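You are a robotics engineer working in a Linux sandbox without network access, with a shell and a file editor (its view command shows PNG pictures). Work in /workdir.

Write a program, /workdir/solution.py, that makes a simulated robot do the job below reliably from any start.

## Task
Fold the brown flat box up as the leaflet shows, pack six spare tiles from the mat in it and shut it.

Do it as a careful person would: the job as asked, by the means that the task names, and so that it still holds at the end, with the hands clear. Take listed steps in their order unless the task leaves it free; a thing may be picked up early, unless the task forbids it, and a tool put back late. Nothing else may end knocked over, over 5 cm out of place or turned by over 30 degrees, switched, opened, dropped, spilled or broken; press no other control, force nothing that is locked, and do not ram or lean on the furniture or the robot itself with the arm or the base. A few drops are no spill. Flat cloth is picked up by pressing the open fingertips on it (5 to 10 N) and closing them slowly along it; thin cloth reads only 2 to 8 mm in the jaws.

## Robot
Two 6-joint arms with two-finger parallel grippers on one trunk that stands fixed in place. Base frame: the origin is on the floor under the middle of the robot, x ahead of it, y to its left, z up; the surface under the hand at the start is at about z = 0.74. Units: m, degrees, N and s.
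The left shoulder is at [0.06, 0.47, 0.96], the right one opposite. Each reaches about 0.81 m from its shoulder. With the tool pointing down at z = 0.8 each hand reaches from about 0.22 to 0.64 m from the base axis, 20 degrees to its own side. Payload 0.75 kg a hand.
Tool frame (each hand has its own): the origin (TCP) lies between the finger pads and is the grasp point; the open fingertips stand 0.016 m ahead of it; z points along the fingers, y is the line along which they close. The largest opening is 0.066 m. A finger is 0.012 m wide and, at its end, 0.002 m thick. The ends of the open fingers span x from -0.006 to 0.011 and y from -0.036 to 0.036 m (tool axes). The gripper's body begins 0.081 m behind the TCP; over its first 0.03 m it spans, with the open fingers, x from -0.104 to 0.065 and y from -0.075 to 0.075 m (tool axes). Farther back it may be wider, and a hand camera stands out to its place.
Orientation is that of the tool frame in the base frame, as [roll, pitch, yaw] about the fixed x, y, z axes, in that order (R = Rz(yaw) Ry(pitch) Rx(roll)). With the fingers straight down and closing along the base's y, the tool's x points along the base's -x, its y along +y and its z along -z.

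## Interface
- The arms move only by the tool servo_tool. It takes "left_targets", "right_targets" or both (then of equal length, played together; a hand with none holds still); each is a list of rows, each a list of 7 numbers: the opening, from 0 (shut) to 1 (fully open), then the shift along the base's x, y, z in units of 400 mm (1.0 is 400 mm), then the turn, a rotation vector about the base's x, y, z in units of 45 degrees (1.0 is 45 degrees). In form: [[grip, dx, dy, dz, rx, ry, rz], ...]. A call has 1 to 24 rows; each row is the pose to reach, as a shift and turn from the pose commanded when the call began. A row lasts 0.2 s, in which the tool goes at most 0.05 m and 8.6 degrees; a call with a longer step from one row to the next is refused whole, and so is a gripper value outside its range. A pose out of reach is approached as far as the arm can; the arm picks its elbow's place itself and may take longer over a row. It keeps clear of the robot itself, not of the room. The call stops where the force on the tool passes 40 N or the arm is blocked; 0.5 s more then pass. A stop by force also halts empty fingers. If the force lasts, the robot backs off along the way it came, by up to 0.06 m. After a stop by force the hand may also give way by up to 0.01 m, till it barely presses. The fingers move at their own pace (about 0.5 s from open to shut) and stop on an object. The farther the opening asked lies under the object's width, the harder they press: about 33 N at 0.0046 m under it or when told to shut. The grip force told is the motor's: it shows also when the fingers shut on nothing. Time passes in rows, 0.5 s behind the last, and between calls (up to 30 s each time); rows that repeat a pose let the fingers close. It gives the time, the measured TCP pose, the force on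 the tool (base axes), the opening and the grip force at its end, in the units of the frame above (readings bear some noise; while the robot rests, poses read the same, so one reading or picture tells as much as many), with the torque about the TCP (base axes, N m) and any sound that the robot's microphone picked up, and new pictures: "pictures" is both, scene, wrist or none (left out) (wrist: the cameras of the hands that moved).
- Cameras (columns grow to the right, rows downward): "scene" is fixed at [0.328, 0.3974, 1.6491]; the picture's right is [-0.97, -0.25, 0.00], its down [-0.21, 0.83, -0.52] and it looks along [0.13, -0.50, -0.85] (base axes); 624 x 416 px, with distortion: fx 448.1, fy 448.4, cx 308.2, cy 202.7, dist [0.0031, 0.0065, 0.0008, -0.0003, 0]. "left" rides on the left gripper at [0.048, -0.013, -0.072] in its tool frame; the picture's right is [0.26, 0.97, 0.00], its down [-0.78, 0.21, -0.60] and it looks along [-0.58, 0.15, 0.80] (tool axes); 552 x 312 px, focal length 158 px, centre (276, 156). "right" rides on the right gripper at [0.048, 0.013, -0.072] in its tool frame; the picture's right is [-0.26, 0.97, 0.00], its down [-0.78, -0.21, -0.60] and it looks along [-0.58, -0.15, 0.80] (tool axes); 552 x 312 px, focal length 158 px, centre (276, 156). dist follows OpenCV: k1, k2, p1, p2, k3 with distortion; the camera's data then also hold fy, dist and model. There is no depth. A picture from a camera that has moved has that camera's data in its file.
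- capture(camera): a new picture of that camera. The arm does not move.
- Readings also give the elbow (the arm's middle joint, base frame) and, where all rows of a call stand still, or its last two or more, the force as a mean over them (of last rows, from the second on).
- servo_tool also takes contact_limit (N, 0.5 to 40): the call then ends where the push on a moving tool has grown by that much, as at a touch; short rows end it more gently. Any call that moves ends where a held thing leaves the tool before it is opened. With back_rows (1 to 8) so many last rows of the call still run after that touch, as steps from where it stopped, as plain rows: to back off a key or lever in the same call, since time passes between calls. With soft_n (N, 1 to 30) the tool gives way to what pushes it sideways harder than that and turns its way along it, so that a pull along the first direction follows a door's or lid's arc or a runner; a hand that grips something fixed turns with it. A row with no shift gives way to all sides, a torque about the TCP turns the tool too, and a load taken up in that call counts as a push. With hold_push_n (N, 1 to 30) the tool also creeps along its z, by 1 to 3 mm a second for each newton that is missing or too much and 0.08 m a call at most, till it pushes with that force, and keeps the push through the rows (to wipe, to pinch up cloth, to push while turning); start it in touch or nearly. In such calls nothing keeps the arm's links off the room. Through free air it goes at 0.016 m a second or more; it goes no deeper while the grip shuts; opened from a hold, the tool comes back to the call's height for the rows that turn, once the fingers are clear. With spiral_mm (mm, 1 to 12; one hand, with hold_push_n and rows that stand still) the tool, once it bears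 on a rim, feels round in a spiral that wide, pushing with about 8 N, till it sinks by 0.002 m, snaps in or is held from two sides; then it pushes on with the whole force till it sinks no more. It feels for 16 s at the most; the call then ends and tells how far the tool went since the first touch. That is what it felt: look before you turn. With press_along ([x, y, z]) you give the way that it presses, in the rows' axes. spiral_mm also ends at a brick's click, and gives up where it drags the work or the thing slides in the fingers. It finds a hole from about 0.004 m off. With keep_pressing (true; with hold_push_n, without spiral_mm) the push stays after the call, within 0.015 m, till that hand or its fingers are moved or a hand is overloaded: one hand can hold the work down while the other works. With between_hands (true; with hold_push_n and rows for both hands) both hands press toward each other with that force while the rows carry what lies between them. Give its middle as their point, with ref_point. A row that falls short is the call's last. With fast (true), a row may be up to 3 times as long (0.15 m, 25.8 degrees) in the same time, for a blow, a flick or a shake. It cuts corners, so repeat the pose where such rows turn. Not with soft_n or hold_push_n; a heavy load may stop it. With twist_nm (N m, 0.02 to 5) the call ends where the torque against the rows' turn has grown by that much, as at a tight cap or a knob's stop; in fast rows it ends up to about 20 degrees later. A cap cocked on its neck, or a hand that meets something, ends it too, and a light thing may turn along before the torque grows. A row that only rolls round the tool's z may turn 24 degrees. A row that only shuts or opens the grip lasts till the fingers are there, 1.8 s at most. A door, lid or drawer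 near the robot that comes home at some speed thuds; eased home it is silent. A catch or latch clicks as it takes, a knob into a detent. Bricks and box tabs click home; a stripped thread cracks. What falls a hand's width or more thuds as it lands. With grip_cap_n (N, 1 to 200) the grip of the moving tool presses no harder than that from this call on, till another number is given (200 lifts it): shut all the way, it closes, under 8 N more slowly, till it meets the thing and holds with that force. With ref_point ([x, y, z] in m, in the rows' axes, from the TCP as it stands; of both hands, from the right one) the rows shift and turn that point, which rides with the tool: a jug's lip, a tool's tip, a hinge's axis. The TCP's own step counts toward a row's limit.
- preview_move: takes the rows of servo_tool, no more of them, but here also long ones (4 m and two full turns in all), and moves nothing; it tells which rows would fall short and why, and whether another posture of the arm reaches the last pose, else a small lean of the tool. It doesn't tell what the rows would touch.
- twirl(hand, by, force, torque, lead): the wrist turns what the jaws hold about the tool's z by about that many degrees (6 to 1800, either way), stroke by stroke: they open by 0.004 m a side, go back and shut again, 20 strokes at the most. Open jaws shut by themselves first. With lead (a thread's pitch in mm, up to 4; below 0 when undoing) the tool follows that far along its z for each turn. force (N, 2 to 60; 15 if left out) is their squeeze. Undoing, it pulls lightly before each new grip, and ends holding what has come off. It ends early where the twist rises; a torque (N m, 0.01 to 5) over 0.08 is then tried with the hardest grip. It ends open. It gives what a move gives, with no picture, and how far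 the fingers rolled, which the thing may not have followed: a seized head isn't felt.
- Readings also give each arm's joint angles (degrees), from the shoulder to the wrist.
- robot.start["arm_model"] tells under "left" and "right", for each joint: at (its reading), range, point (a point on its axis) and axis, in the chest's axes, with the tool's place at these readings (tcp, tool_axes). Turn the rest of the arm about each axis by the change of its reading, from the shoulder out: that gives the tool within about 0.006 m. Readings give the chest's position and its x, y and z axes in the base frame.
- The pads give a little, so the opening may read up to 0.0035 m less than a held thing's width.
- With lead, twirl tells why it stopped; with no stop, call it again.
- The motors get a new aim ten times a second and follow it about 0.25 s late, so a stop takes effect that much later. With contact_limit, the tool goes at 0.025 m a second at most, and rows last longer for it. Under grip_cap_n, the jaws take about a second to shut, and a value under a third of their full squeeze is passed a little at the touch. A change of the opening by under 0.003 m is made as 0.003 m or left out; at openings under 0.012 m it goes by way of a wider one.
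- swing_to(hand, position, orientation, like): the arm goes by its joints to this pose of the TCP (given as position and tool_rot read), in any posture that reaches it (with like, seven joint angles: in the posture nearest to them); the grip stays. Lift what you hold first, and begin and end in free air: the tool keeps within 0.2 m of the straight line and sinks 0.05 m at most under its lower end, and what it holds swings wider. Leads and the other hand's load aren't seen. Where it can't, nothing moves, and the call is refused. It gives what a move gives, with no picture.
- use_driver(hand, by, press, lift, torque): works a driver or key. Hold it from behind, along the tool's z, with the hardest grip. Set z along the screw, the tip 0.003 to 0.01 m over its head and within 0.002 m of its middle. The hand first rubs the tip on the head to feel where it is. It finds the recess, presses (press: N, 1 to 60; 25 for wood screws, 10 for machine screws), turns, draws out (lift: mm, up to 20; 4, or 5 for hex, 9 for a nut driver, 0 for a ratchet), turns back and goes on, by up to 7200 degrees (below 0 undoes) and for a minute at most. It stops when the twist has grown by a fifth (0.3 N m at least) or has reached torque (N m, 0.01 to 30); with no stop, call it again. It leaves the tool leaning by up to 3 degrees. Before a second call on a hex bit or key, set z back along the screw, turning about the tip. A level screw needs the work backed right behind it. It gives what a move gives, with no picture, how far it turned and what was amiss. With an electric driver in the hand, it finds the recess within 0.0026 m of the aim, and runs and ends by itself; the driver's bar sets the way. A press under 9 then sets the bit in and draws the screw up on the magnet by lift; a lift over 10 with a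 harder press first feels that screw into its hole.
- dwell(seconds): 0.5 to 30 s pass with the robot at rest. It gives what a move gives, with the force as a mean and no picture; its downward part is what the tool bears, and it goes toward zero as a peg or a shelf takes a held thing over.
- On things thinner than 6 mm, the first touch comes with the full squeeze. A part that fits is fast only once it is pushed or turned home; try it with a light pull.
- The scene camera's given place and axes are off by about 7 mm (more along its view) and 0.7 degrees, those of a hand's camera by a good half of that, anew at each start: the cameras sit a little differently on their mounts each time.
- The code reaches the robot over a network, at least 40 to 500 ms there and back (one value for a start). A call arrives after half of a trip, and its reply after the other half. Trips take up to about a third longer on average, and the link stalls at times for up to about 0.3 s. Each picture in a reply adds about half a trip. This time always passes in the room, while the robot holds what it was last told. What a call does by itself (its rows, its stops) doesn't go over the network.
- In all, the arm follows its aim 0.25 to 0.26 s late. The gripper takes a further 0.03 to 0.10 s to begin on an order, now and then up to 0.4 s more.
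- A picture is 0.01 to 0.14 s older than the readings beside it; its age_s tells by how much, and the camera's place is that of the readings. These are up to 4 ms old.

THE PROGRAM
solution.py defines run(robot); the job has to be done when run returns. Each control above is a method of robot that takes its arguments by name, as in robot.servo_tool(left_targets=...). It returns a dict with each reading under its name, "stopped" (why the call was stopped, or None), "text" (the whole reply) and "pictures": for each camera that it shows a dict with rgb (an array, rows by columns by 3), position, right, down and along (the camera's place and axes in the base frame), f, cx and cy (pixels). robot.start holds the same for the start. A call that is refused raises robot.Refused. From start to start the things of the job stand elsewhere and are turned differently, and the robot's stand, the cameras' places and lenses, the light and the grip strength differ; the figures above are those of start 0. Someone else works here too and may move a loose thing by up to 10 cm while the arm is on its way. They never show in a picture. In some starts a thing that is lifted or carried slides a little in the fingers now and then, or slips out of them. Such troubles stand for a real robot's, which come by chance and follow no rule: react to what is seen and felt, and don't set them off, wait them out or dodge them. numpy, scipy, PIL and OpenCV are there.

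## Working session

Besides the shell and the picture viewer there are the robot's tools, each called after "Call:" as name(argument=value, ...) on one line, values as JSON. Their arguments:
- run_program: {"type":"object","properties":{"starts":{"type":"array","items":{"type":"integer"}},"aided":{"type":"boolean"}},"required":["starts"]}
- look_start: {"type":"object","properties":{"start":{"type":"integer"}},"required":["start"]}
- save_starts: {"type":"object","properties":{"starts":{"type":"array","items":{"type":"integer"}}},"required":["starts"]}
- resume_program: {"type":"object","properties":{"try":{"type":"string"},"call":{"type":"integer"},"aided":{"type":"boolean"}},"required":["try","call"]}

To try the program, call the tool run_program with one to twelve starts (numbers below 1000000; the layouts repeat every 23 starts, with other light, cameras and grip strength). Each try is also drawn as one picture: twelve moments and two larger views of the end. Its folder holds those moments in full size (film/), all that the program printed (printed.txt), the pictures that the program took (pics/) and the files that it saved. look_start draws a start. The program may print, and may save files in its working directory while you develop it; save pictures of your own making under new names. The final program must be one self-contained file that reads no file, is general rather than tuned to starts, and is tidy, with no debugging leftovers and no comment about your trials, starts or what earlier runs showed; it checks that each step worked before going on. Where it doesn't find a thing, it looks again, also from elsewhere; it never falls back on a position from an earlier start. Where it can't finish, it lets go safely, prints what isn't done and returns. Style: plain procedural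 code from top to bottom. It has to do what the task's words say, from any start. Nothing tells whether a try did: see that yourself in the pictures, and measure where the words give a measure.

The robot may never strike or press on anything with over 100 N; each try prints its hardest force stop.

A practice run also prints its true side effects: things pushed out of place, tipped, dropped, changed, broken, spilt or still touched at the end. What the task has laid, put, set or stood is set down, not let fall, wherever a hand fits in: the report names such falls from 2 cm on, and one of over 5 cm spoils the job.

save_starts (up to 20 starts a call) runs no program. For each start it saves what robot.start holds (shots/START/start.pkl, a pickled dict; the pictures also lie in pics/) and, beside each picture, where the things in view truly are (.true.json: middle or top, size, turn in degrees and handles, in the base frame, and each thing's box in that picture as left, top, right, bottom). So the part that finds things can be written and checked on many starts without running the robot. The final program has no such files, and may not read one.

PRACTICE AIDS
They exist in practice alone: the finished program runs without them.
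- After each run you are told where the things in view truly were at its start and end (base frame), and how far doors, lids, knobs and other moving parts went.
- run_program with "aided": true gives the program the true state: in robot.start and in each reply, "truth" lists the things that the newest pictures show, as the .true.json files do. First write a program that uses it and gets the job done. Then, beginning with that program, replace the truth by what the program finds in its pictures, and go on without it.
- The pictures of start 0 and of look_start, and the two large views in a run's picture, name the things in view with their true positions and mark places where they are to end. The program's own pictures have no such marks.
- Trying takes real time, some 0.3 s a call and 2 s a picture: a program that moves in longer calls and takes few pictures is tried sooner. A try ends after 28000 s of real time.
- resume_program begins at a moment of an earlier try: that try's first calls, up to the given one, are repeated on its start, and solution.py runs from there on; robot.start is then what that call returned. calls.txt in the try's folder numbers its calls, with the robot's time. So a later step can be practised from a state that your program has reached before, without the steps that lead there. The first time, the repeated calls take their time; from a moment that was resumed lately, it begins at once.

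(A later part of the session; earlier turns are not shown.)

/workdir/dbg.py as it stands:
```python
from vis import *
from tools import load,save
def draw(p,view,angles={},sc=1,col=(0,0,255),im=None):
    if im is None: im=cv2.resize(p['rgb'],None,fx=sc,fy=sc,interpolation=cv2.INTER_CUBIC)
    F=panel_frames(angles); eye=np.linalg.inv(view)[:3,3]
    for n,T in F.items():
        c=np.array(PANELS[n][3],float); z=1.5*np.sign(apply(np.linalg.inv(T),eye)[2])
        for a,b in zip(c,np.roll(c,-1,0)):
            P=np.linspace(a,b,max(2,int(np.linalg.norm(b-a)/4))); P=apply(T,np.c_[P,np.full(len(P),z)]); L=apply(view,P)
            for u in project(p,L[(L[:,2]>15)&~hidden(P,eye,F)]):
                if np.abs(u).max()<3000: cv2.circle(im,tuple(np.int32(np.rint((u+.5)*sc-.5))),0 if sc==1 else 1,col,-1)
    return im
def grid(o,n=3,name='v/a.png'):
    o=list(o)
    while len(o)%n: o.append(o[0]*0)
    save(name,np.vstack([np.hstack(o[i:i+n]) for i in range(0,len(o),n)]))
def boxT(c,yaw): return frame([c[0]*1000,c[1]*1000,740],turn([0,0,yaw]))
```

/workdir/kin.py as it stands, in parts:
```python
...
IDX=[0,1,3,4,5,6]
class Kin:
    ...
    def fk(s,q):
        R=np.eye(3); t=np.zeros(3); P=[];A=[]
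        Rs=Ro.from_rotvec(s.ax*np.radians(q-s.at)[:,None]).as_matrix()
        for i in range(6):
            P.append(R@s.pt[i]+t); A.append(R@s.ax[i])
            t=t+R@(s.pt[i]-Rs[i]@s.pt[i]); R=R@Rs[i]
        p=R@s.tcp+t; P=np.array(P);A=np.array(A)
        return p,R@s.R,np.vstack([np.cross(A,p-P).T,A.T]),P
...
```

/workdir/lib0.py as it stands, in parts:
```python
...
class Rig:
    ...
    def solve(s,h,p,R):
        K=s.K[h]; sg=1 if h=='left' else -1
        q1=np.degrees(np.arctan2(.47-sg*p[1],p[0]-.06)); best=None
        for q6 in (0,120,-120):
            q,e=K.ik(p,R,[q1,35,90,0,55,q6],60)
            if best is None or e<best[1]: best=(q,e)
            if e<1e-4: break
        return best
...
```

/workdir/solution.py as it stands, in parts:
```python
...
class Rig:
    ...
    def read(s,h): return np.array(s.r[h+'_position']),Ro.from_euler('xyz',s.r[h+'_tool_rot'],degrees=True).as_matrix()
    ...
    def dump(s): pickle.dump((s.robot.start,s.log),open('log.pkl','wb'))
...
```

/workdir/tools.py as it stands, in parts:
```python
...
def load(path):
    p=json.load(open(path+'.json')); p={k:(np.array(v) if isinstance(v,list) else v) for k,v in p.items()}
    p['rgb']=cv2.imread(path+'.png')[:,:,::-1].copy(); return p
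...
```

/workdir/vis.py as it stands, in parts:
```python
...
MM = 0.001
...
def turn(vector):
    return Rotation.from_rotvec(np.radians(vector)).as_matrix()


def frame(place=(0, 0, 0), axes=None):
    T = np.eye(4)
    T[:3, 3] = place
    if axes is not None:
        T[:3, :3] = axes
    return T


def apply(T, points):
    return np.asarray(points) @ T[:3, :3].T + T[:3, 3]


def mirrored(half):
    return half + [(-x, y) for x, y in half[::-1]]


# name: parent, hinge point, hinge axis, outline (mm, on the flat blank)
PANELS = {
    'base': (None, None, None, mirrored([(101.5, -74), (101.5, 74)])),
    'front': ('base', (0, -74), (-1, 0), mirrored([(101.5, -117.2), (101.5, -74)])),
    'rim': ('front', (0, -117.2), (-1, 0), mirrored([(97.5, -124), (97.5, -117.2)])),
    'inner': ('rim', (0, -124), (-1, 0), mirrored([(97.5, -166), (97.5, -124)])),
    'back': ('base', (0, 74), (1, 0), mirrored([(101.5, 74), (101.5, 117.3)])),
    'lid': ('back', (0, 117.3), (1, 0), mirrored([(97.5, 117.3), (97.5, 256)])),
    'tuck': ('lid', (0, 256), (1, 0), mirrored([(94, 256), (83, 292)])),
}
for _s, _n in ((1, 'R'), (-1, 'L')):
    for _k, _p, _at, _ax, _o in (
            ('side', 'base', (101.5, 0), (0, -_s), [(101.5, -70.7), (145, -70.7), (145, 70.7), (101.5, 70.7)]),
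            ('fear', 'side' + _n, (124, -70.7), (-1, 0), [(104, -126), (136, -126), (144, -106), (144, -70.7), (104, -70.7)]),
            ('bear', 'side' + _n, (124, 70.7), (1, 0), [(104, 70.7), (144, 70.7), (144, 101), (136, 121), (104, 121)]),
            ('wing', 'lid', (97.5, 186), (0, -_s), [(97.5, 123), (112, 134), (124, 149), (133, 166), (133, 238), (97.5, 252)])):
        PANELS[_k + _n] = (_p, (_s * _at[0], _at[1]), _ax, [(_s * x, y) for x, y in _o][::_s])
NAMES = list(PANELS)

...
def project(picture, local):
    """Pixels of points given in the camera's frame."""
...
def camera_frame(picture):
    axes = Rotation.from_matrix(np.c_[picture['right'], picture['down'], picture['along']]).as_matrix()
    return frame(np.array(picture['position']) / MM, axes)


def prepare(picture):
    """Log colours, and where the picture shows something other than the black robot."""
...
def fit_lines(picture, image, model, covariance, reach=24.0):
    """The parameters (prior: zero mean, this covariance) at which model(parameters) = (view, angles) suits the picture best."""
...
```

```bash
cd /workdir && python3 t5.py | tail -14
cat > t6.py <<'E'
from kin import *
import pickle,glob
np.set_printoptions(precision=2,suppress=True,linewidth=200)
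for run in ('005_start0','014_start17'):
    st,log=pickle.load(open('runs/%s/log.pkl'%run,'rb')); K=Kin(st['arm_model']['right']); print(st['right_position'],st['right_tool_rot'])
    last=np.array(st['right_joint angles'])[IDX]; A=[];b=[]; sg=np.zeros(6)
    for h,c,r in log:
        if h!='right': continue
        q=np.array(r[h+'_joint angles'])[IDX]; p,R,J,Pj=K.fk(q)
        pr=np.array(r['right_position']); Rr=Ro.from_euler('xyz',r['right_tool_rot'],degrees=True).as_matrix()
        e=np.degrees(np.linalg.solve(J,np.r_[c[0]-pr,Ro.from_matrix(c[1]@Rr.T).as_rotvec()]))
        dq=q-last; last=q; big=np.abs(dq)>.25; sg=np.sign(dq)
        E=np.linalg.solve(J,np.block([[np.eye(3)*.001*57.3,np.zeros((3,3))],[np.zeros((3,3)),R]]))
        g=lambda pt:np.array([np.cross(pt-Pj[i],[0,0,-1])@J[3:,i] for i in range(6)])
        for j in range(6):
            if big[j]: A.append(np.r_[np.eye(6)[j]*sg[j],E[j],np.eye(6)[j]*g(p+R@[-.02,0,-.12])[j]/[1,.4,.3,.1,.1,.02][j]]); b.append(e[j])
    A=np.array(A);b=np.array(b)
    for n in (12,18):
        x=np.linalg.solve(A[:,:n].T@A[:,:n]+.01*np.eye(n),A[:,:n].T@b); print(x[:6],x[6:12],x[12:],(A[:,:n]@x-b).std(),b.std(),len(b))
E
python3 t6.py
```

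```text
 [  0.97   0.21   0.15 -13.  ]
 [ -0.    -0.6    0.8  -73.6 ]
 [  0.     0.     0.     1.  ]] [157.8, 157.8, 157.8, 157.8, 157.8, 157.8, 157.8, 157.8, 157.8, 157.8, 157.8, 157.8]
[-1.93  7.75  0.36  0.11  0.19  0.45  2.87 15.88] [ 0.05  0.48 -0.62  0.01 -0.05  0.04] [3.2  2.51 2.85 0.24 0.27 0.3 ] 0.10260942567192982
[-1.94  7.55  0.35  0.09  0.21  0.41  2.54 16.2 ] [-0.15  0.43  0.03  0.01 -0.01  0.03] [3.32 2.43 3.49 0.19 0.27 0.24] 0.07144305885750589
[-1.91  7.53  0.35  0.09  0.22  0.4   2.67 16.2 ] [-0.14  0.39  0.16  0.01 -0.02  0.02] [3.37 2.4  3.73 0.2  0.27 0.24] 0.07077797445931092
[-1.91  7.54  0.35  0.09  0.21  0.4   2.66 16.2 ] [-0.14  0.41  0.16  0.02 -0.02  0.02] [3.37 2.41 3.73 0.2  0.26 0.24] 0.07004815746617911
[[-6.04  3.07 10.03 -0.06 -0.35 -0.15]
 [ 0.83  0.98 -1.65 -0.14 -0.    0.27]
 [-3.65  4.66  3.81 -0.25 -0.56 -0.11]
 [ 4.84  2.73 -4.11  0.13  0.58  0.04]
 [ 0.17 -0.29 -0.25 -0.09 -0.3  -0.21]
 [-6.43  2.19  1.31 -0.01  0.23  0.05]] [0.39 0.31 0.5  0.43 0.2  0.31 0.23 0.38 0.33 0.47 0.37 0.29 0.23 0.34 0.29 0.22 0.34 0.23 0.24 0.27 0.25 0.44 0.25 0.23 0.65 0.37 0.27 0.35 0.29 0.22 0.59 0.36 0.3  0.27 0.44 0.19 0.28 0.35 0.81
 0.2  0.79 0.34 0.34 0.5  0.25 0.32]
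[0.3301, -0.1284, 1.0581] [-179.5, -0.5, -179.8]
[0.16 0.9  0.37 0.15 0.3  0.24] [-0.91  0.05 -4.97  1.07  0.77 -0.1 ] [] 0.3504638354457546 1.2996917551461973 423
[0.17 1.02 0.44 0.1  0.23 0.22] [ 0.15  0.57 -8.54  1.04  0.85 -0.04] [ 0.   -1.09 -0.34 -0.57 -0.23  0.08] 0.17388957323222085 1.2996917551461973 423
[0.3512, -0.0463, 1.0291] [-179.2, -0.5, 180.0]
[-0.21 -0.03  0.24  0.1   0.01  0.89] [-2.08  1.   -7.36  1.1   0.83 -0.94] [] 0.8494248719632922 1.7389665467182591 53
[-0.21  0.67  0.31  0.09  0.01  1.  ] [-4.78 -2.53 -2.67  1.11  0.81 -1.13] [ 0.    0.24 -2.33 -0.22 -0.17 12.78] 0.7279268736454992 1.7389665467182591 53
```

```bash
cd /workdir && python3 - <<'E'
import re
s=open('vis.py').read()
a=s.index("# name: parent"); b=s.index("NAMES = list(PANELS)")
s=s[:a]+'''# name: parent, hinge point, hinge axis, outline (mm, on the flat blank)
PANELS = {
    'base': (None, None, None, mirrored([(101.5, -74), (101.5, 74)])),
    'front': ('base', (0, -74), (-1, 0), mirrored([(101.5, -117.2), (101.5, -74)])),
    'rim': ('front', (0, -117.2), (-1, 0), mirrored([(97.5, -124), (97.5, -117.2)])),
    'inner': ('rim', (0, -124), (-1, 0), mirrored([(95.5, -165), (97.5, -124)])),
    'back': ('base', (0, 74), (1, 0), mirrored([(101.5, 74), (101.5, 117.3)])),
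    'lid': ('back', (0, 117.3), (1, 0), mirrored([(98, 117.3), (98, 257.3)])),
    'tuck': ('lid', (0, 257.3), (1, 0), mirrored([(94, 257.3), (82, 291.5)])),
}
for _s, _n in ((1, 'R'), (-1, 'L')):
    for _k, _p, _at, _ax, _o in (
            ('side', 'base', (101.5, 0), (0, -_s), [(101.5, -70.7), (145, -70.7), (145, 70.7), (101.5, 70.7)]),
            ('fear', 'side' + _n, (124, -70.7), (-1, 0), [(104.7, -126), (133, -126), (142, -107), (142, -70.7), (104.7, -70.7)]),
            ('bear', 'side' + _n, (124, 70.7), (1, 0), [(105, 70.7), (143.5, 70.7), (143.5, 101), (133, 121.5), (105, 121.5)]),
            ('wing', 'lid', (98, 186), (0, -_s), [(98, 123.5), (106, 127), (117, 138), (127, 153), (133, 164), (133, 237), (98, 251)])):
        PANELS[_k + _n] = (_p, (_s * _at[0], _at[1]), _ax, [(_s * x, y) for x, y in _o][::_s])
'''+s[b:]
open('vis.py','w').write(s)
E
mkdir -p src && cp vis.py src/a_vis.py && cat > src/b_rig.py <<'E'


# ---------------------------------------------------------------- arms
from types import SimpleNamespace

HANDS = ('left', 'right')
JOINTS = [0, 1, 3, 4, 5, 6]
FULL_GAP = 66.0
TABLE = 740.0
TIP = np.array([2.8, 0, 16.0])
DOWN = np.diag([-1.0, 1, -1])
FRICTION = np.array([0.17, 0.95, 0.42, 0.1, 0.25, 0.22])


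def rotvec(R):
    return np.degrees(Rotation.from_matrix(R).as_rotvec())


def unit(v):
    v = np.asarray(v, float)
    return v / np.linalg.norm(v)


def difference(A, B):
    """Shift and turn that take pose B to pose A."""
    return np.r_[A[:3, 3] - B[:3, 3], rotvec(A[:3, :3] @ B[:3, :3].T)]


def moved(T, step):
    step = np.r_[step, 0, 0, 0]
    return frame(T[:3, 3] + step[:3], turn(step[3:6]) @ T[:3, :3])


def forward(arm, q):
    """The tool's pose, the Jacobian (per radian) and the joints' places."""
    R, t, points, axes = np.eye(3), np.zeros(3), [], []
    for point, axis, spin in zip(arm.points, arm.axes, turn(arm.axes * (q - arm.at)[:, None])):
        points.append(R @ point + t)
        axes.append(R @ axis)
        t, R = t + R @ (point - spin @ point), R @ spin
    T = frame(t, R) @ arm.tool
    points, axes = np.array(points), np.array(axes)
    return T, np.vstack([np.cross(axes, T[:3, 3] - points).T, axes.T]), points


def inverse(arm, T, q, rounds=25):
    """Joint angles near q for this pose, and by how many mm they miss it."""
    weight = np.array([1, 1, 1, 200, 200, 200.0])
    for _ in range(rounds):
        now, J, _ = forward(arm, q)
        miss = difference(T, now) * [1, 1, 1, *np.radians(weight[3:])]
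        if np.abs(miss).max() < 0.01:
            break
        J = J * weight[:, None]
        step = np.linalg.solve(J.T @ J + 10 * np.eye(6), J.T @ miss)
        q = np.clip(q + np.degrees(step * min(1, 0.5 / np.abs(step).max())), *arm.limits.T)
    return q, np.linalg.norm(miss)


def posture(arm, T):
    """Elbow-up joint angles for this pose, and by how many mm they miss it."""
    reach = T[:3, 3] - 190 * T[:3, 2] - arm.points[1]
    swing = np.degrees(np.arctan2(-np.sign(arm.points[1][1]) * reach[1], reach[0]))
    best = None
    for roll in (0, 120, -120):
        q, miss = inverse(arm, T, np.array([swing, 35, 90, 0, 55, roll]), 40)
        miss += max(0, abs(q[3]) - 120)
        if best is None or miss < best[1]:
            best = q, miss
        if miss < 0.1:
            break
    return best


def read_pose(reply, hand):
    return frame(np.array(reply[hand + '_position']) / MM, Rotation.from_euler('xyz', reply[hand + '_tool_rot'], degrees=True).as_matrix())


def take_reply(rig, reply):
    rig.reply = reply
    for hand, arm in rig.arms.items():
        arm.read = read_pose(reply, hand)
        q = inverse(arm, arm.read, np.array(reply[hand + '_joint angles'])[JOINTS], 3)[0]
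        change = q - getattr(arm, 'q', q)
        arm.q, arm.gap = q, reply[hand + '_finger_gap'] / MM
        arm.force = np.array(reply[hand + '_force'])
        drift(rig, SLOT[hand, 'play'], np.exp(-np.linalg.norm(change * [1, 1, 1, 1, 1, 0.5]) / 25), PLAY)


def true_joints(rig, hand, state=None):
    state = rig.state if state is None else state
    return rig.arms[hand].q + state[SLOT[hand, 'joints']] + state[SLOT[hand, 'play']]


def true_pose(rig, hand, state=None):
    return forward(rig.arms[hand], true_joints(rig, hand, state))[0]


# ---------------------------------------------------------------- what is known about the box and the robot's errors
FOLDS = NAMES[1:]
PLAY = np.array([0.12, 0.15, 0.15, 0.3, 0.35, 0.3])
SLOT = {'box': np.arange(6), 'folds': 6 + np.arange(len(FOLDS))}
for _key in [(_h, _k) for _h in HANDS for _k in ('joints', 'play', 'mount')] + [('scene', 'mount')]:
    SLOT[_key] = max(_v.max() for _v in SLOT.values()) + 1 + np.arange(6)
SLOT.update({_n: 6 + _i for _i, _n in enumerate(FOLDS)})


def drift(rig, slot, kept, spread):
    rig.state[slot] *= kept
    rig.cov[slot] *= kept
    rig.cov[:, slot] *= kept
    rig.cov[slot, slot] += (1 - kept ** 2) * np.square(spread)


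def believe(rig, name, value, spread):
    drift(rig, SLOT[name], 0.0, spread)
    rig.state[SLOT[name]] = value


def doubt(rig, name, spread):
    rig.cov[SLOT[name], SLOT[name]] += np.square(spread)


def box_pose(rig, state=None):
    b = (rig.state if state is None else state)[SLOT['box']]
    return frame(b[:3], turn([b[3], b[4], 0]) @ turn([0, 0, b[5]]))


def fold_angles(rig):
    return dict(zip(FOLDS, rig.state[SLOT['folds']]))


def set_up(robot):
    start = robot.start
    size = SLOT['scene', 'mount'][-1] + 1
    rig = SimpleNamespace(robot=robot, arms={}, state=np.zeros(size), cov=np.zeros((size, size)), mounts={})
    chest = frame(np.array(start['chest position']) / MM, Rotation.from_matrix(np.array(start['chest axes']).T).as_matrix())
    for hand in HANDS:
        model = start['arm_model'][hand]
        axes = np.array(model['axis'])[JOINTS] @ chest[:3, :3].T
        rig.arms[hand] = SimpleNamespace(
            at=np.array(model['at'])[JOINTS], limits=np.array(model['range'])[JOINTS],
            points=apply(chest, np.array(model['point'])[JOINTS] / MM), axes=axes / np.linalg.norm(axes, axis=1)[:, None],
            tool=chest @ frame(np.array(model['tcp']) / MM, Rotation.from_matrix(np.array(model['tool_axes']).T).as_matrix()),
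            command=read_pose(start, hand), grip=min(FULL_GAP, start[hand + '_finger_gap'] / MM), lag=np.zeros(6), sag=np.zeros(6))
        believe(rig, (hand, 'joints'), 0, [0.6, 0.6, 0.6, 2, 2, 2.5])
        believe(rig, (hand, 'play'), 0, PLAY)
        believe(rig, (hand, 'mount'), 0, [3.5, 3.5, 3.5, 0.3, 0.3, 0.3])
        rig.mounts[hand] = np.linalg.inv(read_pose(start, hand)) @ camera_frame(start['pictures'][hand])
    rig.mounts['scene'] = camera_frame(start['pictures']['scene'])
    believe(rig, ('scene', 'mount'), 0, [7, 7, 12, 0.6, 0.6, 0.6])
    believe(rig, 'folds', 0, 0.01)
    take_reply(rig, start)
    for arm in rig.arms.values():
        arm.aim = arm.q
    return rig


def camera_pose(rig, camera, state=None):
    state = rig.state if state is None else state
    mount = moved(rig.mounts[camera], state[SLOT[camera, 'mount']])
    return mount if camera == 'scene' else true_pose(rig, camera, state) @ mount


def update(rig, H, x, spread):
    """Take in that H @ state has turned out to be off by x, with this remaining covariance."""
    before = H @ rig.cov @ H.T + 1e-9 * np.eye(len(H))
    gain = np.linalg.solve(before, H @ rig.cov).T
    rig.state += gain @ x
    rig.cov -= gain @ (before - spread) @ gain.T
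    rig.cov = (rig.cov + rig.cov.T) / 2


def finger_outline(gap):
    """Points on the outline of the fingers' ends as a hand camera sees them, and the outline's way there."""
    back = np.linspace(2, 26, 9)[:, None]
    edges = [([7.54, gap / 2 + 2.66, 16.2] + back * [0.21, 0.4, -1], [0.21, 0.4, -1]),
             ([-1.91, gap / 2, 16.2] + back * [-0.35, 0.09, -1], [0.35, -0.09, 1]),
             (np.linspace([0, gap / 2, 16.2], [5.5, gap / 2, 16.2], 4), [1, 0, 0])]
    points = np.vstack([p for p, _ in edges])
    ways = np.vstack([np.tile(w, (len(p), 1)) for p, w in edges])
    return np.vstack([points, points * [1, -1, 1]]), np.vstack([ways, ways * [-1, 1, -1]])


def sample(image, pixels):
    grid = pixels.astype(np.float32).reshape(len(pixels), -1, 2)
    return cv2.remap(image, grid, None, cv2.INTER_LINEAR).reshape(pixels.shape[:-1] + image.shape[2:])


def see_fingers(rig, hand, picture):
    """Finds how the hand camera sits, from the outline of the open fingers."""
    slot = SLOT[hand, 'mount']
    points, ways = finger_outline(rig.arms[hand].gap)
    pixels = lambda x, p=points: project(picture, apply(np.linalg.inv(moved(rig.mounts[hand], rig.state[slot] + x)), p))
    along = pixels(0, points + ways) - pixels(0)
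    inward = along[:, ::-1] * [-1, 1] / np.linalg.norm(along, axis=1)[:, None]
    grey = cv2.GaussianBlur(picture['rgb'].astype(np.float32).mean(2), (0, 0), 0.7)
    soft = cv2.GaussianBlur(np.log(grey + 10), (0, 0), 1.3)
    shifts = np.stack(np.meshgrid(np.arange(-25, 26), np.arange(-25, 26)), -1).reshape(-1, 1, 2)
    guesses = [pixels(np.r_[rig.mounts[hand][:3, 2] * d, 0, 0, 0]) + shifts for d in range(-12, 13, 3)]
    values = [np.minimum(sample(soft, g - 2 * inward) - sample(soft, g + 2 * inward), 0.7).mean(1) for g in guesses]
    level, shift = np.unravel_index(np.argmax(values), np.shape(values))
    if values[level][shift] < 0.3:
        return False
    guess, x = guesses[level][shift], np.zeros(6)
    prior = np.linalg.inv(rig.cov[np.ix_(slot, slot)])
    offsets = np.arange(-5, 5.1, 0.25)
    for first in (True, False, False):
        slope = -np.gradient(sample(grey, guess[:, None] + inward[:, None] * offsets[:, None]), axis=1)
        peak = np.maximum(slope - 0.5 * slope.max(1, keepdims=True), 0)
        edge = guess + inward * ((peak * offsets).sum(1) / (peak.sum(1) + 1e-9))[:, None]
        clear = slope.max(1) > 3
        for k in range(6):
            miss = ((edge - pixels(x)) * inward).sum(1)
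            J = np.array([((pixels(x + 0.01 * e) - pixels(x)) * inward).sum(1) / 0.01 for e in np.eye(6)]).T
            weight = clear / 0.4 ** 2 / (1 if first and k == 0 else 1 + (miss / 0.5) ** 2)
            spread = np.linalg.inv(prior + (J.T * weight) @ J)
            x = x + spread @ ((J.T * weight) @ miss - prior @ x)
        guess = pixels(x)
    if (clear & (np.abs(miss) < 0.6)).mean() < 0.7:
        return False
    update(rig, np.eye(len(rig.state))[slot], x, spread)
    return True


def see_box(rig, camera, picture, least=0.35):
    """Fits the box's pose and fold angles to a picture. Returns the fit, or None if the picture does not suit."""
    seen_from = lambda state: np.linalg.inv(box_pose(rig, state)) @ camera_pose(rig, camera, state)
    eye = seen_from(rig.state)
    loose = [name for name in FOLDS if rig.cov[SLOT[name], SLOT[name]] > 0.05]
    H = np.zeros((6 + len(loose), len(rig.state)))
    own = [SLOT[camera, part] for part in (('mount',) if camera == 'scene' else ('joints', 'play', 'mount'))]
    for k in np.concatenate([SLOT['box']] + own):
        H[:6, k] = difference(seen_from(rig.state + 0.01 * np.eye(len(rig.state))[k]), eye) / 0.01
    for row, name in enumerate(loose):
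        H[6 + row, SLOT[name]] = 1
    angles = fold_angles(rig)

    def model(x):
        return np.linalg.inv(moved(eye, x[:6])), {**angles, **{name: angles[name] + d for name, d in zip(loose, x[6:])}}

    fit = fit_lines(picture, prepare(picture), model, H @ rig.cov @ H.T + 1e-6 * np.eye(len(H)))
    if fit is None or fit['used'] < 12 or fit['quality'] < least:
        return None
    update(rig, H, fit['x'], fit['spread'])
    return fit


def look(rig, camera):
    reply = rig.robot.capture(camera=camera)
    return reply['pictures'][camera]


# ---------------------------------------------------------------- motion
def send(rig, rows, **options):
    """Plays rows of (commanded pose, opening in mm) for one or both hands. False if the call was cut short."""
    count = len(next(iter(rows.values())))
    for first in range(0, count, 22):
        targets = {}
        for hand, steps in rows.items():
            arm = rig.arms[hand]
            part = steps[first:first + 22]
            targets[hand + '_targets'] = [[float(np.clip(gap / FULL_GAP, 0, 1)), *(difference(T, arm.command) / [400, 400, 400, 45, 45, 45]).tolist()]
                                          for T, gap in part]
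            arm.command, arm.grip = part[-1]
        reply = rig.robot.servo_tool(**targets, **options)
        take_reply(rig, reply)
        if reply['stopped'] or 'out of reach' in reply['text']:
            for hand, arm in rig.arms.items():
                if hand in rows or reply['stopped']:
                    arm.command, arm.aim, arm.lag, arm.sag = arm.read, arm.q, np.zeros(6), np.zeros(6)
            return False
    return True


def play(rig, paths, rest=0, **options):
    """Plays rows of (motor angles to reach, opening), commanding ahead by each joint's friction and sag."""
    rows = {}
    for hand, path in paths.items():
        arm = rig.arms[hand]
        rows[hand] = []
        for q, gap in path:
            arm.lag = np.clip(arm.lag + (q - arm.aim) / 0.25, -1, 1)
            arm.aim = q
            rows[hand].append((forward(arm, q + arm.sag + FRICTION * arm.lag)[0], gap))
    count = len(rows[hand])
    fine = {hand: [] for hand in rows}
    for k in range(count):
        last = {hand: fine[hand][-1] if k else (rig.arms[hand].command, rig.arms[hand].grip) for hand in rows}
        steps = {hand: difference(rows[hand][k][0], last[hand][0]) for hand in rows}
        parts = int(max(np.ceil(max(np.linalg.norm(d[:3]) / 48, np.linalg.norm(d[3:]) / 8.4, 1)) for d in steps.values()))
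        for hand in rows:
            fine[hand] += [(moved(last[hand][0], steps[hand] * (j + 1) / parts), rows[hand][k][1]) for j in range(parts)]
    return send(rig, {hand: steps + steps[-1:] * rest for hand, steps in fine.items()}, **options)


def joint_error(rig, hand):
    return true_joints(rig, hand) - rig.arms[hand].q


def aimed_pose(rig, hand):
    return forward(rig.arms[hand], rig.arms[hand].aim + joint_error(rig, hand))[0]


def glide(rig, keys, pace=(15, 5), **options):
    """Moves the hands on straight lines through keys: for each hand a list of (true pose, opening or None)."""
    now = {hand: (aimed_pose(rig, hand), rig.arms[hand].grip, rig.arms[hand].aim + joint_error(rig, hand)) for hand in keys}
    paths = {hand: [] for hand in keys}
    for k in range(len(next(iter(keys.values())))):
        steps = {hand: difference(keys[hand][k][0], now[hand][0]) for hand in keys}
        count = int(max(np.ceil(max(np.linalg.norm(d[:3]) / pace[0], np.linalg.norm(d[3:]) / pace[1], 1)) for d in steps.values()))
        for hand in keys:
            (T, gap, q), (goal, new_gap) = now[hand], keys[hand][k]
            new_gap = gap if new_gap is None else new_gap
            for j in range(1, count + 1):
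                q, miss = inverse(rig.arms[hand], moved(T, steps[hand] * j / count), q)
                if miss > 2:
                    print('out of reach', hand, q.round(), miss)
                paths[hand].append((q - joint_error(rig, hand), gap + (new_gap - gap) * j / count))
            now[hand] = goal, new_gap, q
    return play(rig, paths, **options)


def go(rig, hand, T, gap=None, **options):
    return glide(rig, {hand: [(T, gap)]}, **options)


def swing(rig, hand, T, gap=None):
    """Moves through free air by the joints."""
    arm = rig.arms[hand]
    goal, miss = posture(arm, T)
    if miss > 2:
        print('out of reach', hand, goal.round(), miss)
    goal = goal - joint_error(rig, hand)
    count = int(max(2, np.ceil(np.abs((goal - arm.aim) / [4, 4, 4, 6, 6, 7]).max())))
    return play(rig, {hand: [(arm.aim + (goal - arm.aim) * k / count, arm.grip if gap is None else gap) for k in range(1, count + 1)]})


def settle(rig, hand, T, within=1.2, rounds=3):
    """In free air: corrects the command till the tool is truly at this pose."""
    arm = rig.arms[hand]
    for _ in range(rounds):
        arm.sag = arm.sag + arm.aim - arm.q
        arm.aim = arm.q
        miss = difference(T, true_pose(rig, hand))
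        if np.linalg.norm(miss[:3]) < within and np.linalg.norm(miss[3:]) < 0.6 * within:
            break
        go(rig, hand, T)
E
cat > src/dev.py <<'E'


# ---- dev
import pickle
np.set_printoptions(precision=1,suppress=True,linewidth=170)
LOG=[]
SHORT={'right side':'sideR','left side':'sideL','right front ear':'fearR','left front ear':'fearL','right back ear':'bearR','left back ear':'bearL','front wall':'front','wall top':'rim','inner wall':'inner','back wall':'back','lid':'lid','right lid wing':'wingR','left lid wing':'wingL'}
def truth(rig):
    T={t['name'].replace('brown flat box','').strip():t for t in rig.reply.get('truth',[])}
    return T.get(''),{SHORT.get(k,k):t['now'] for k,t in T.items() if 'now' in t}
def cheat(rig,s=2):
    b,a=truth(rig)
    believe(rig,'box',[b['centre'][0]*1000,b['centre'][1]*1000,740,0,0,b['yaw']],[s,s,.2,.03,.03,s/3])
def tipof(rig,h,s=0):
    return apply(np.linalg.inv(box_pose(rig))@true_pose(rig,h),TIP+[0,s*rig.arms[h].gap/2,0])
def show(rig,h,tag=''):
    b,a=truth(rig); r=rig.reply
    print(rig.robot.n,tag,'F',rig.arms[h].force@box_pose(rig)[:3,:3],'gap %.1f/%.0f'%(rig.arms[h].gap,r[h+'_grasp_force']),'tips',tipof(rig,h,1),tipof(rig,h,-1),
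          ' '.join('%s=%.0f'%(k,v) for k,v in a.items() if abs(v)>.6),
          ('box',(np.array(b['centre'])*1000-rig.state[:3]).round().tolist(),round((b['yaw']-rig.state[5]+180)%360-180),b['tilt']) if b else '')
class Spy:
    def __init__(s,robot): s.r=robot; s.start=robot.start; s.n=0; s.Refused=robot.Refused; s.rig=None
    def __getattr__(s,name):
        def f(**k):
            r=getattr(s.r,name)(**k); s.n+=1
            ex=[l for l in r['text'].split('\n') if not l.startswith(('left_','right_','chest','t:','left joints','right joints','stops so'))]
            if ex and name!='capture': print('  call',s.n,' | '.join(ex)[:260])
            g=s.rig
            LOG.append(dict(n=s.n,name=name,k=k,r=r,state=g.state.copy(),cov=g.cov.astype(np.float32) if r.get('pictures') else None,arms={h:dict(command=a.command,aim=a.aim,lag=a.lag,sag=a.sag,grip=a.grip) for h,a in g.arms.items()}))
            return r
        return f
def observe(rig,cam,least=.35):
    p=look(rig,cam); f=see_box(rig,cam,p,least); LOG[-1]['after']=rig.state.copy(); LOG[-1]['fit']=f and (f['used'],f['quality'])
    return f
def run(robot):
    spy=Spy(robot); rig=set_up(spy); spy.rig=rig
    try: experiment(rig)
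    finally: pickle.dump((robot.start,LOG,rig.state,rig.cov),open('log.pkl','wb'))
def lean(azim,tilt,roll=0): return turn([0,0,azim])@turn([0,-tilt,0])@DOWN@turn([0,0,roll])
def pose(point,z,y,at=TIP):
    z=unit(z); y=unit(np.asarray(y,float)-z*(z@y)); R=np.c_[np.cross(y,z),y,z]
    return frame(np.asarray(point,float)-R@at,R)
E
cat > exp.py <<'E'
def experiment(rig):
    cheat(rig); rng=np.random.default_rng(1)
    for h in HANDS: print(h,see_fingers(rig,h,rig.robot.start['pictures'][h]),rig.state[SLOT[h,'mount']])
    f=see_box(rig,'scene',rig.robot.start['pictures']['scene']); print('scene',f and (f['used'],f['quality']),rig.state[SLOT['scene','mount']])
    for h,o,sg in (('right','left',-1),('left','right',1)):
        swing(rig,o,frame([300,-sg*400,1000],DOWN)); arm=rig.arms[h]; k=0
        while k<14:
            P=apply(box_pose(rig),[rng.uniform(-100,100),rng.uniform(-80,150),rng.uniform(70,130)])
            T=frame(P,lean(rng.uniform(0,360),rng.uniform(0,45),0)); T=T@frame(axes=turn([0,0,rng.uniform(0,360)]))
            q,m=posture(arm,T)
            if m>.1 or abs(q[3])>80 or abs(q[4])<20 or abs(q[5])>165 or P[0]<300 or P[0]>520 or np.abs(q-arm.q).max()>(200 if k==0 else 90): continue
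            k+=1; swing(rig,h,T); e0=difference(true_pose(rig,h),T); settle(rig,h,T,rounds=1); e1=difference(true_pose(rig,h),T); settle(rig,h,T,rounds=1); T1=true_pose(rig,h); e2=difference(T1,T)
            f=observe(rig,h)
            print(h[0],'%.1f %.1f %.1f'%tuple(np.linalg.norm(e[:3]) for e in (e0,e1,e2)),f and (f['used'],round(f['quality'],2)),difference(true_pose(rig,h),T1))
        print(rig.state[SLOT[h,'joints']],rig.state[SLOT[h,'mount']],rig.state[:6])
        go(rig,h,moved(T,[0,0,80]))
E
cat > mk.sh <<'E'
cd /workdir; cat src/[a-z]_*.py src/dev.py ${1:-exp.py} > solution.py; python3 -c "import solution"
E
sh mk.sh; python3 - <<'E'
import sys; sys.path.insert(0,'/workdir')
from solution import *
import time
for s in range(23):
    st=pickle.load(open('/workdir/shots/%d/start.pkl'%s,'rb')); rig=set_up(SimpleNamespace(start=st)); t=time.time()
    print(s,[see_fingers(rig,h,st['pictures'][h]) for h in HANDS],end=' ')
    if s<2: print(rig.state[SLOT['left','mount']],np.sqrt(np.diag(rig.cov))[SLOT['left','mount']],time.time()-t)
E
```

```text
0 [True, True] [-6.4  3.3  9.9  0.  -0.1 -0.1] [0.2 0.4 0.2 0.2 0.2 0.1] 0.0709228515625
1 [True, True] [-4.2  4.9  3.6 -0.1 -0.2 -0. ] [0.3 0.4 0.2 0.2 0.2 0.1] 0.06126046180725098
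2 [True, True] 3 [True, True] 4 [True, True] 5 [True, True] 6 [True, True] 7 [True, True] 8 [True, True] 9 [True, True] 10 [True, True] 11 [True, True] 12 [True, True] 13 [True, True] 14 [True, True] 15 [True, True] 16 [True, True] 17 [True, True] 18 [True, True] 19 [True, True] 20 [True, True] 21 [True, True] 22 [True, True] 
```

Call:
run_program(starts=[17,20], aided=true)

```text
start 17: the program ran to its end; ended at 193 s after 113 calls; force stops 0; side effects: none; picture: runs/015_start17/film.png
truly, at the start (base frame, m): brown flat box middle [0.373, -0.13, 0.741], turned -95.0 degrees; spare tile middle [0.373, 0.157, 0.757], turned 130.0 degrees; brown flat box inside top [0.375, -0.131, 0.743], turned -95.0 degrees; spare tile middle [0.493, 0.158, 0.757], turned 137.0 degrees; spare tile middle [0.553, 0.219, 0.757], turned 139.0 degrees; spare tile middle [0.433, 0.098, 0.757], turned 132.0 degrees; spare tile middle [0.433, 0.217, 0.757], turned 142.0 degrees; spare tile middle [0.493, 0.278, 0.757], turned 129.0 degrees; brown flat box left side middle [0.383, -0.008, 0.741], turned to 0.0 degrees (shut 90.0, open 0.0); brown flat box left front ear middle [0.286, 0.0, 0.741], turned to -0.0 degrees (shut 90.0, open 0.0); brown flat box front wall middle [0.277, -0.122, 0.741], turned to -0.0 degrees (shut 90.0, open 0.0); mat middle [0.463, 0.188, 0.744], turned 135.0 degrees; brown flat box wall top middle [0.253, -0.12, 0.741], turned to -0.0 degrees (shut 90.0, open 0.0); brown flat box left back ear middle [0.478, -0.016, 0.741], turned to 0.0 degrees (shut 90.0, open 0.0); brown flat box inner wall middle [0.228, -0.118, 0.741], turned to 0.0 degrees (shut 90.0, open 0.0); brown flat box back wall middle [0.468, -0.138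, 0.741], turned to -0.0 degrees (shut 90.0, open 0.0)
truly, at the end (base frame, m): brown flat box middle [0.373, -0.13, 0.741], turned -95.0 degrees; brown flat box inside top [0.375, -0.131, 0.743], turned -95.0 degrees; spare tile middle [0.493, 0.158, 0.757], turned 137.0 degrees; spare tile middle [0.433, 0.098, 0.757], turned 132.0 degrees; spare tile middle [0.493, 0.278, 0.757], turned 129.0 degrees; brown flat box front wall middle [0.277, -0.122, 0.741], turned to -0.0 degrees (shut 90.0, open 0.0); brown flat box left front ear middle [0.286, 0.0, 0.741], turned to -0.0 degrees (shut 90.0, open 0.0); brown flat box left side middle [0.383, -0.008, 0.741], turned to 0.0 degrees (shut 90.0, open 0.0); brown flat box wall top middle [0.253, -0.12, 0.741], turned to -0.0 degrees (shut 90.0, open 0.0); brown flat box inner wall middle [0.228, -0.118, 0.741], turned to 0.0 degrees (shut 90.0, open 0.0); brown flat box left back ear middle [0.478, -0.016, 0.741], turned to 0.0 degrees (shut 90.0, open 0.0); brown flat box back wall middle [0.468, -0.138, 0.741], turned to -0.0 degrees (shut 90.0, open 0.0); brown flat box right front ear middle [0.265, -0.245, 0.741], turned to -0.0 degrees (shut 90.0, open 0.0); brown flat box right side middle [0.363, -0.253, 0.741], turned to 0.0 degrees (shut 90.0, open 0.0); brown flat box right back ear middle [0.458, -0.261, 0.741], turned to 0.0 degrees (shut 90.0, open 0.0); brown flat box lid middle [0.559, -0.146, 0.741], turned to 0.0 degrees (shut 90.0, open 0.0)
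truly, parts that move: brown flat box left side turns from 90 (shut) to 0 (open) degrees: 0 at the start, 0 to 0 on the way, 0 at the end; brown flat box left front ear turns from 90 (shut) to 0 (open) degrees: -0 at the start, -0 to -0 on the way, -0 at the end; brown flat box front wall turns from 90 (shut) to 0 (open) degrees: -0 at the start, -0 to -0 on the way, -0 at the end; brown flat box wall top turns from 90 (shut) to 0 (open) degrees: -0 at the start, -0 to -0 on the way, -0 at the end; brown flat box left back ear turns from 90 (shut) to 0 (open) degrees: 0 at the start, 0 to 0 on the way, 0 at the end; brown flat box inner wall turns from 90 (shut) to 0 (open) degrees: 0 at the start, 0 to 0 on the way, 0 at the end; brown flat box back wall turns from 90 (shut) to 0 (open) degrees: -0 at the start, -0 to -0 on the way, -0 at the end; brown flat box right side turns from 90 (shut) to 0 (open) degrees: 0 at the start, 0 to 0 on the way, 0 at the end
left True [ 4.6 -3.1 -1.6  0.1  0.1  0.1]
right True [-2.  -0.4 -1.4  0.   0.3 -0.1]
scene (269, 0.68852479019605) [-11.2  -7.    8.5  -0.6  -0.1   0.3]
r 5.3 4.9 2.3 (138, 0.63) [ 0.9 -3.7  1.4 -1.6  0.5  2.9]
r 13.6 4.6 1.9 (164, 0.66) [-0.6 -3.2 -1.1 -0.7 -0.  -0.3]
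r 40.3 2.7 1.7 (99, 0.7) [-0.3 -1.4 -1.2 -0.3  0.   0.1]
r 5.3 1.8 3.1 (168, 0.71) [ 0.4  0.7  1.   0.2 -0.  -0.3]
r 8.2 1.5 1.3 (89, 0.75) [-0.6 -0.3 -1.4 -0.1  0.1  0.1]
r 8.5 3.1 1.7 (161, 0.67) [ 0.2 -0.5 -2.1 -0.4 -0.   0.3]
r 4.7 0.8 0.8 (142, 0.67) [-0.1  0.9  0.7  0.2  0.   0.2]
r 8.8 1.3 1.7 (99, 0.68) [ 0.9 -0.7 -0.2  0.  -0.2 -0.2]
r 4.5 1.4 2.8 (161, 0.71) [-0.3 -0.7  0.3 -0.   0.  -0.2]
r 18.1 1.2 1.2 (106, 0.75) [-0.6  2.1  2.3  0.4 -0.   0. ]
r 3.2 1.1 2.0 (59, 0.7) [-0.2  1.2  0.1  0.3  0.   0.1]
r 3.5 1.3 2.1 (130, 0.68) [-0.1  0.1 -1.4 -0.   0.1  0.2]
r 4.0 2.1 1.8 (88, 0.62) [ 0.6  1.2 -0.3  0.3 -0.2 -0.1]
r 10.7 0.9 0.9 (95, 0.76) [-0.4  1.   1.7  0.2  0.   0.1]
[-0.1  0.  -0.1 -0.5  1.3 -2.9] [-2.2 -0.4 -1.5  0.   0.5 -0.1] [ 371.1 -130.   740.     0.     0.   -94.8]
l 8.8 10.5 1.1 (160, 0.67) [-2.2  0.9  7.7 -1.6  4.3  4.5]
l 2.8 8.5 1.9 (131, 0.62) [ 2.   0.6 -0.9 -0.1 -0.1  0.1]
l 6.3 1.1 1.1 (134, 0.66) [ 0.4  0.   1.1 -0.4  0.3  0.2]
l 2.0 1.4 1.5 (133, 0.67) [ 0.4 -0.2 -0.4  0.   0.  -0.2]
l 6.4 4.8 1.1 (132, 0.65) [ 0.5  0.1 -0.2 -0.   0.   0.1]
l 4.7 1.6 7.4 (67, 0.73) [-0.3 -0.2  0.3 -0.2  0.2  0.2]
l 8.6 3.0 4.1 (134, 0.7) [ 1.7 -0.6  0.2 -0.4 -0.1  0.1]
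l 2.6 1.9 4.5 (162, 0.69) [-0.1  0.5 -0.5  0.   0.3  0. ]
l 2.8 1.8 4.1 (116, 0.74) [-0.2 -0.2 -0.4 -0.  -0.  -0. ]
l 9.7 1.6 1.3 (146, 0.72) [ 0.4 -0.  -0.2 -0.1  0.1 -0.1]
l 1.6 1.6 1.7 (109, 0.69) [-0.9 -1.1  1.2 -0.2  0.1 -0.1]
l 8.0 1.4 2.5 (100, 0.71) [-0.3 -0.6  0.1 -0.1 -0.  -0. ]
l 2.4 0.6 0.6 (114, 0.63) [ 0.1 -0.2 -0.3 -0.3  0.  -0.2]
l 11.5 1.7 1.7 (114, 0.68) [ 0.8 -0.  -0.2 -0.2  0.1  0.1]
[-1.7 -0.4  0.   5.   0.5  2.4] [ 4.7 -2.8 -1.7  0.3  0.1  0.2] [ 373.7 -133.1  740.1    0.     0.   -95.2]

start 20: the program ran to its end; ended at 142 s after 113 calls; force stops 0; side effects: none; picture: runs/015_start20/film.png
truly, at the start (base frame, m): brown flat box middle [0.332, -0.088, 0.741], turned 176.0 degrees; spare tile middle [0.38, 0.284, 0.757], turned 119.0 degrees; brown flat box inside top [0.331, -0.09, 0.743], turned 176.0 degrees; spare tile middle [0.333, 0.174, 0.757], turned 109.0 degrees; spare tile middle [0.459, 0.316, 0.757], turned 106.0 degrees; spare tile middle [0.412, 0.206, 0.757], turned 114.0 degrees; spare tile middle [0.302, 0.252, 0.757], turned 107.0 degrees; spare tile middle [0.491, 0.238, 0.757], turned 116.0 degrees; brown flat box front wall middle [0.338, 0.007, 0.741], turned to -0.0 degrees (shut 90.0, open 0.0); brown flat box wall top middle [0.339, 0.032, 0.741], turned to -0.0 degrees (shut 90.0, open 0.0); brown flat box inner wall middle [0.341, 0.057, 0.741], turned to 0.0 degrees (shut 90.0, open 0.0); mat middle [0.396, 0.245, 0.744], turned 112.0 degrees; brown flat box left front ear middle [0.461, 0.002, 0.741], turned to -0.0 degrees (shut 90.0, open 0.0); brown flat box right front ear middle [0.215, 0.017, 0.741], turned to -0.0 degrees (shut 90.0, open 0.0); brown flat box left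 side middle [0.454, -0.096, 0.741], turned to 0.0 degrees (shut 90.0, open 0.0); brown flat box right side middle [0.209, -0.08, 0.741], turned to 0.0 degrees (shut 90.0, open 0.0)
truly, at the end (base frame, m): brown flat box middle [0.332, -0.088, 0.741], turned 176.0 degrees; spare tile middle [0.38, 0.284, 0.757], turned 119.0 degrees; brown flat box inside top [0.331, -0.09, 0.743], turned 176.0 degrees; spare tile middle [0.333, 0.174, 0.757], turned 109.0 degrees; spare tile middle [0.459, 0.316, 0.757], turned 106.0 degrees; spare tile middle [0.302, 0.252, 0.757], turned 107.0 degrees; spare tile middle [0.491, 0.238, 0.757], turned 116.0 degrees; brown flat box front wall middle [0.338, 0.007, 0.741], turned to -0.0 degrees (shut 90.0, open 0.0); brown flat box left side middle [0.454, -0.096, 0.741], turned to 0.0 degrees (shut 90.0, open 0.0); brown flat box wall top middle [0.339, 0.032, 0.741], turned to -0.0 degrees (shut 90.0, open 0.0); brown flat box back wall middle [0.325, -0.184, 0.741], turned to -0.0 degrees (shut 90.0, open 0.0); brown flat box left front ear middle [0.461, 0.002, 0.741], turned to -0.0 degrees (shut 90.0, open 0.0); brown flat box inner wall middle [0.341, 0.057, 0.741], turned to 0.0 degrees (shut 90.0, open 0.0); brown flat box left back ear middle [0.448, -0.191, 0.741], turned to 0.0 degrees (shut 90.0, open 0.0); brown flat box right side middle [0.209, -0.08, 0.741], turned to 0.0 degrees (shut 90.0, open 0.0); brown flat box right front ear middle [0.215, 0.017, 0.741], turned to -0.0 degrees (shut 90.0, open 0.0)
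truly, parts that move: brown flat box front wall turns from 90 (shut) to 0 (open) degrees: -0 at the start, -0 to -0 on the way, -0 at the end; brown flat box wall top turns from 90 (shut) to 0 (open) degrees: -0 at the start, -0 to -0 on the way, -0 at the end; brown flat box inner wall turns from 90 (shut) to 0 (open) degrees: 0 at the start, 0 to 0 on the way, 0 at the end; brown flat box left front ear turns from 90 (shut) to 0 (open) degrees: -0 at the start, -0 to -0 on the way, -0 at the end; brown flat box right front ear turns from 90 (shut) to 0 (open) degrees: -0 at the start, -0 to -0 on the way, -0 at the end; brown flat box left side turns from 90 (shut) to 0 (open) degrees: 0 at the start, 0 to 0 on the way, 0 at the end; brown flat box right side turns from 90 (shut) to 0 (open) degrees: 0 at the start, 0 to 0 on the way, 0 at the end; brown flat box back wall turns from 90 (shut) to 0 (open) degrees: -0 at the start, -0 to -0 on the way, -0 at the end
left True [ 1.2  3.7  1.6  0.1  0.2 -0.2]
right True [ 3.5  0.8 -1.   0.2  0.2 -0.4]
scene (121, 0.6878556726684778) [ 0.2 -3.1 12.5 -0.1 -0.2 -0.3]
r 7.3 2.3 1.0 (99, 0.63) [-2.9  0.8  1.2  2.1  0.9 -4.9]
r 15.5 3.8 1.6 (95, 0.6) [ 2.3 -0.8 -1.2 -0.  -0.5 -0.1]
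r 13.0 2.8 0.8 (42, 0.72) [-1.  -1.3 -0.4 -0.4  0.1  0.1]
r 14.8 0.4 0.4 (90, 0.71) [-0.5  1.3 -0.5  0.3  0.2  0.2]
r 3.6 3.5 3.5 (171, 0.65) [ 1.1  0.4  1.2  0.1 -0.1 -0.4]
r 12.2 5.1 1.8 (115, 0.69) [-1.3 -0.3 -2.6 -0.2  0.4  0.1]
r 10.2 1.9 0.8 (106, 0.66) [ 0.4  0.3  0.2  0.2 -0.   0. ]
r 7.8 1.9 1.3 (171, 0.67) [ 0.7  0.1 -0.9  0.2 -0.2  0.1]
r 4.1 1.3 1.0 (118, 0.67) [-0.5  1.  -1.   0.   0.   0.1]
r 3.8 1.4 3.7 (92, 0.71) [-0.7  0.6 -0.7  0.   0.1  0.1]
r 2.1 2.2 1.0 (69, 0.66) [-0.8  0.1 -1.8  0.1  0.4 -0. ]
r 3.8 2.0 2.4 (141, 0.66) [-0.   0.3 -0.1 -0.1 -0.1  0. ]
r 3.8 1.1 1.1 (105, 0.71) [-0.5  0.  -1.4 -0.   0.1 -0. ]
r 1.8 0.8 0.8 (129, 0.69) [ 0.4 -0.2 -0.9  0.1  0.1 -0.1]
[-0.6 -0.3  0.1  2.7 -0.6  1.9] [ 3.7  1.  -1.   0.3  0.1 -0.3] [333.  -86.9 739.9   0.    0.  176.5]
l 13.0 7.7 0.4 (78, 0.67) [-3.6  3.1 -7.7  2.5 -2.1 -2.1]
l 3.1 8.2 1.0 (120, 0.65) [-0.2 -1.7  1.6 -0.  -0.5  0.4]
l 6.8 0.3 0.3 (113, 0.67) [ 0.3 -0.7 -0.4 -0.1 -0.1 -0.2]
l 7.1 1.6 2.1 (146, 0.68) [ 0.5  0.   0.9 -0.  -0.2  0.2]
l 4.7 1.1 1.1 (147, 0.66) [-0.2 -0.5  0.2 -0.1  0.1 -0.2]
l 6.4 1.6 2.0 (114, 0.7) [ 0.1 -0.1  0.1  0.  -0.2 -0.1]
l 7.1 2.2 3.4 (157, 0.66) [ 0.4  0.1  0.1 -0.1  0.2  0.2]
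l 10.0 8.5 1.4 (148, 0.66) [-0.1 -0.1  0.2  0.  -0.1  0.1]
l 5.8 6.7 1.5 (110, 0.68) [ 0.5 -0.5  0.6 -0.2  0.  -0. ]
l 3.6 8.8 10.6 (127, 0.7) [-0.4  0.5 -0.2  0.3 -0.2  0.1]
l 12.0 4.9 9.1 (121, 0.66) [-1.1  0.7 -1.7  0.3  0.2 -0. ]
l 15.9 5.0 1.4 (147, 0.65) [-0.1 -0.2  0.2 -0.  -0.1 -0.1]
l 8.6 7.9 2.0 (124, 0.63) [ 0.1 -0.4 -0.1 -0.1  0.  -0.1]
l 4.8 7.8 0.3 (164, 0.65) [0.3 0.1 0.6 0.  0.  0. ]
[ 0.9  0.2 -0.3 -3.9  0.6  0.3] [ 1.2  3.6  1.6  0.1  0.2 -0.2] [333.  -85.7 739.9   0.   -0.  176.5]
```

```bash
cd /workdir && cat > t6.py <<'E'
from solution import *
np.set_printoptions(precision=2)
for run in ('015_start17','015_start20'):
  st,log,_,_=pickle.load(open('runs/%s/log.pkl'%run,'rb')); rig=set_up(SimpleNamespace(start=st))
  for h in HANDS:
    arm=rig.arms[h]; take_reply(rig,st); last=arm.q; A=[];b=[];tag=[]
    for l in log:
        if h+'_targets' not in l['k']: continue
        take_reply(rig,l['r']); q=arm.q; T,J,Pj=forward(arm,q); R=T[:3,:3]
        e=inverse(arm,l['arms'][h]['command'],q)[0]-q
        dq=q-last; last=q; big=np.abs(dq)>.35; sg=np.sign(dq)
        E=np.linalg.solve(J,np.block([[np.eye(3)*57.3,np.zeros((3,3))],[np.zeros((3,3)),R]]))
        g=lambda pt:np.array([np.cross(pt-Pj[i],[0,0,-1])@J[3:,i] for i in range(6)])/100
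        G=np.array([g(apply(T,[0,0,-110])),g(apply(T,[-100,0,-110]))-g(apply(T,[0,0,-110])),g(Pj[2])*[1,1,0,0,0,0]])
        if np.abs(e).max()>10: continue
        for j in range(6):
            I=np.eye(6)[j]
            if big[j]: A.append(np.r_[I*sg[j],E[j],I*G[0,j],(I*G[1,j])[3:],G[2,j]]); b.append(e[j]); tag.append((j,len(l['k'][h+'_targets'])))
    A=np.array(A);b=np.array(b);tag=np.array(tag); print(run,h,st[h+'_tool_rot'],b.std(),len(b))
    for n in (12,22):
        x=np.linalg.solve(A[:,:n].T@A[:,:n]+np.diag([.1]*6+[.001]*3+[.1]*13)[:n,:n],A[:,:n].T@b); r=A[:,:n]@x-b
        print(x[:6],x[6:12],x[12:],np.array([r[tag[:,0]==j].std() for j in range(6)]))
E
python3 t6.py
```

```text
015_start17 left [179.9, -0.6, 179.9] 1.1081702901988457 179
[0.17 1.35 0.46 0.31 0.27 0.15] [-1.19  0.36 -0.55 -0.44  0.73  0.2 ] [] [0.11 0.35 0.49 0.43 0.38 0.45]
[0.15 1.4  0.53 0.15 0.24 0.17] [-0.57  0.97 -8.3  -0.24  1.02  0.04] [ 0.   -0.09 -0.22 -0.66  0.61 -0.   -0.01  0.26  0.07 -0.44] [0.08 0.15 0.37 0.19 0.27 0.22]
015_start17 right [-179.2, -0.5, 180.0] 1.836317564550995 170
[0.2  1.06 0.63 0.25 0.39 0.32] [-0.72 -0.42 -7.21  1.27  0.87  0.1 ] [] [0.11 0.32 0.3  0.31 0.25 0.29]
[0.21 1.07 0.53 0.2  0.27 0.29] [  0.26   0.33 -12.03   1.23   0.97   0.01] [ 0.   -0.21 -0.12 -0.63 -0.01  0.   -0.18 -0.08 -0.18 -0.18] [0.12 0.16 0.25 0.23 0.18 0.24]
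015_start20 left [179.7, -0.6, 179.9] 2.361035585844573 185
[0.2  1.36 0.76 0.23 0.16 0.15] [-0.95 -0.12  1.08 -0.69  0.88 -0.29] [] [0.1  0.5  0.99 0.53 0.58 0.52]
[0.2  1.34 0.66 0.15 0.19 0.17] [-0.76 -1.54 -6.67 -0.59  0.74 -0.25] [ 0.   -0.31  0.17 -1.04 -0.42  0.02  0.35  0.61  0.4  -0.11] [0.14 0.36 0.86 0.33 0.44 0.32]
015_start20 right [-179.4, -0.3, -179.9] 1.9821825481763007 185
[0.21 0.95 0.65 0.35 0.34 0.36] [ -1.23  -0.55 -10.62   1.5    0.83   0.04] [] [0.08 0.34 0.25 0.32 0.26 0.31]
[0.22 1.05 0.49 0.25 0.24 0.34] [  0.08   0.36 -14.27   1.48   0.92   0.  ] [ 0.   -0.29 -0.03 -0.65  0.27 -0.   -0.11 -0.17 -0.23 -0.02] [0.08 0.29 0.21 0.21 0.19 0.24]
```

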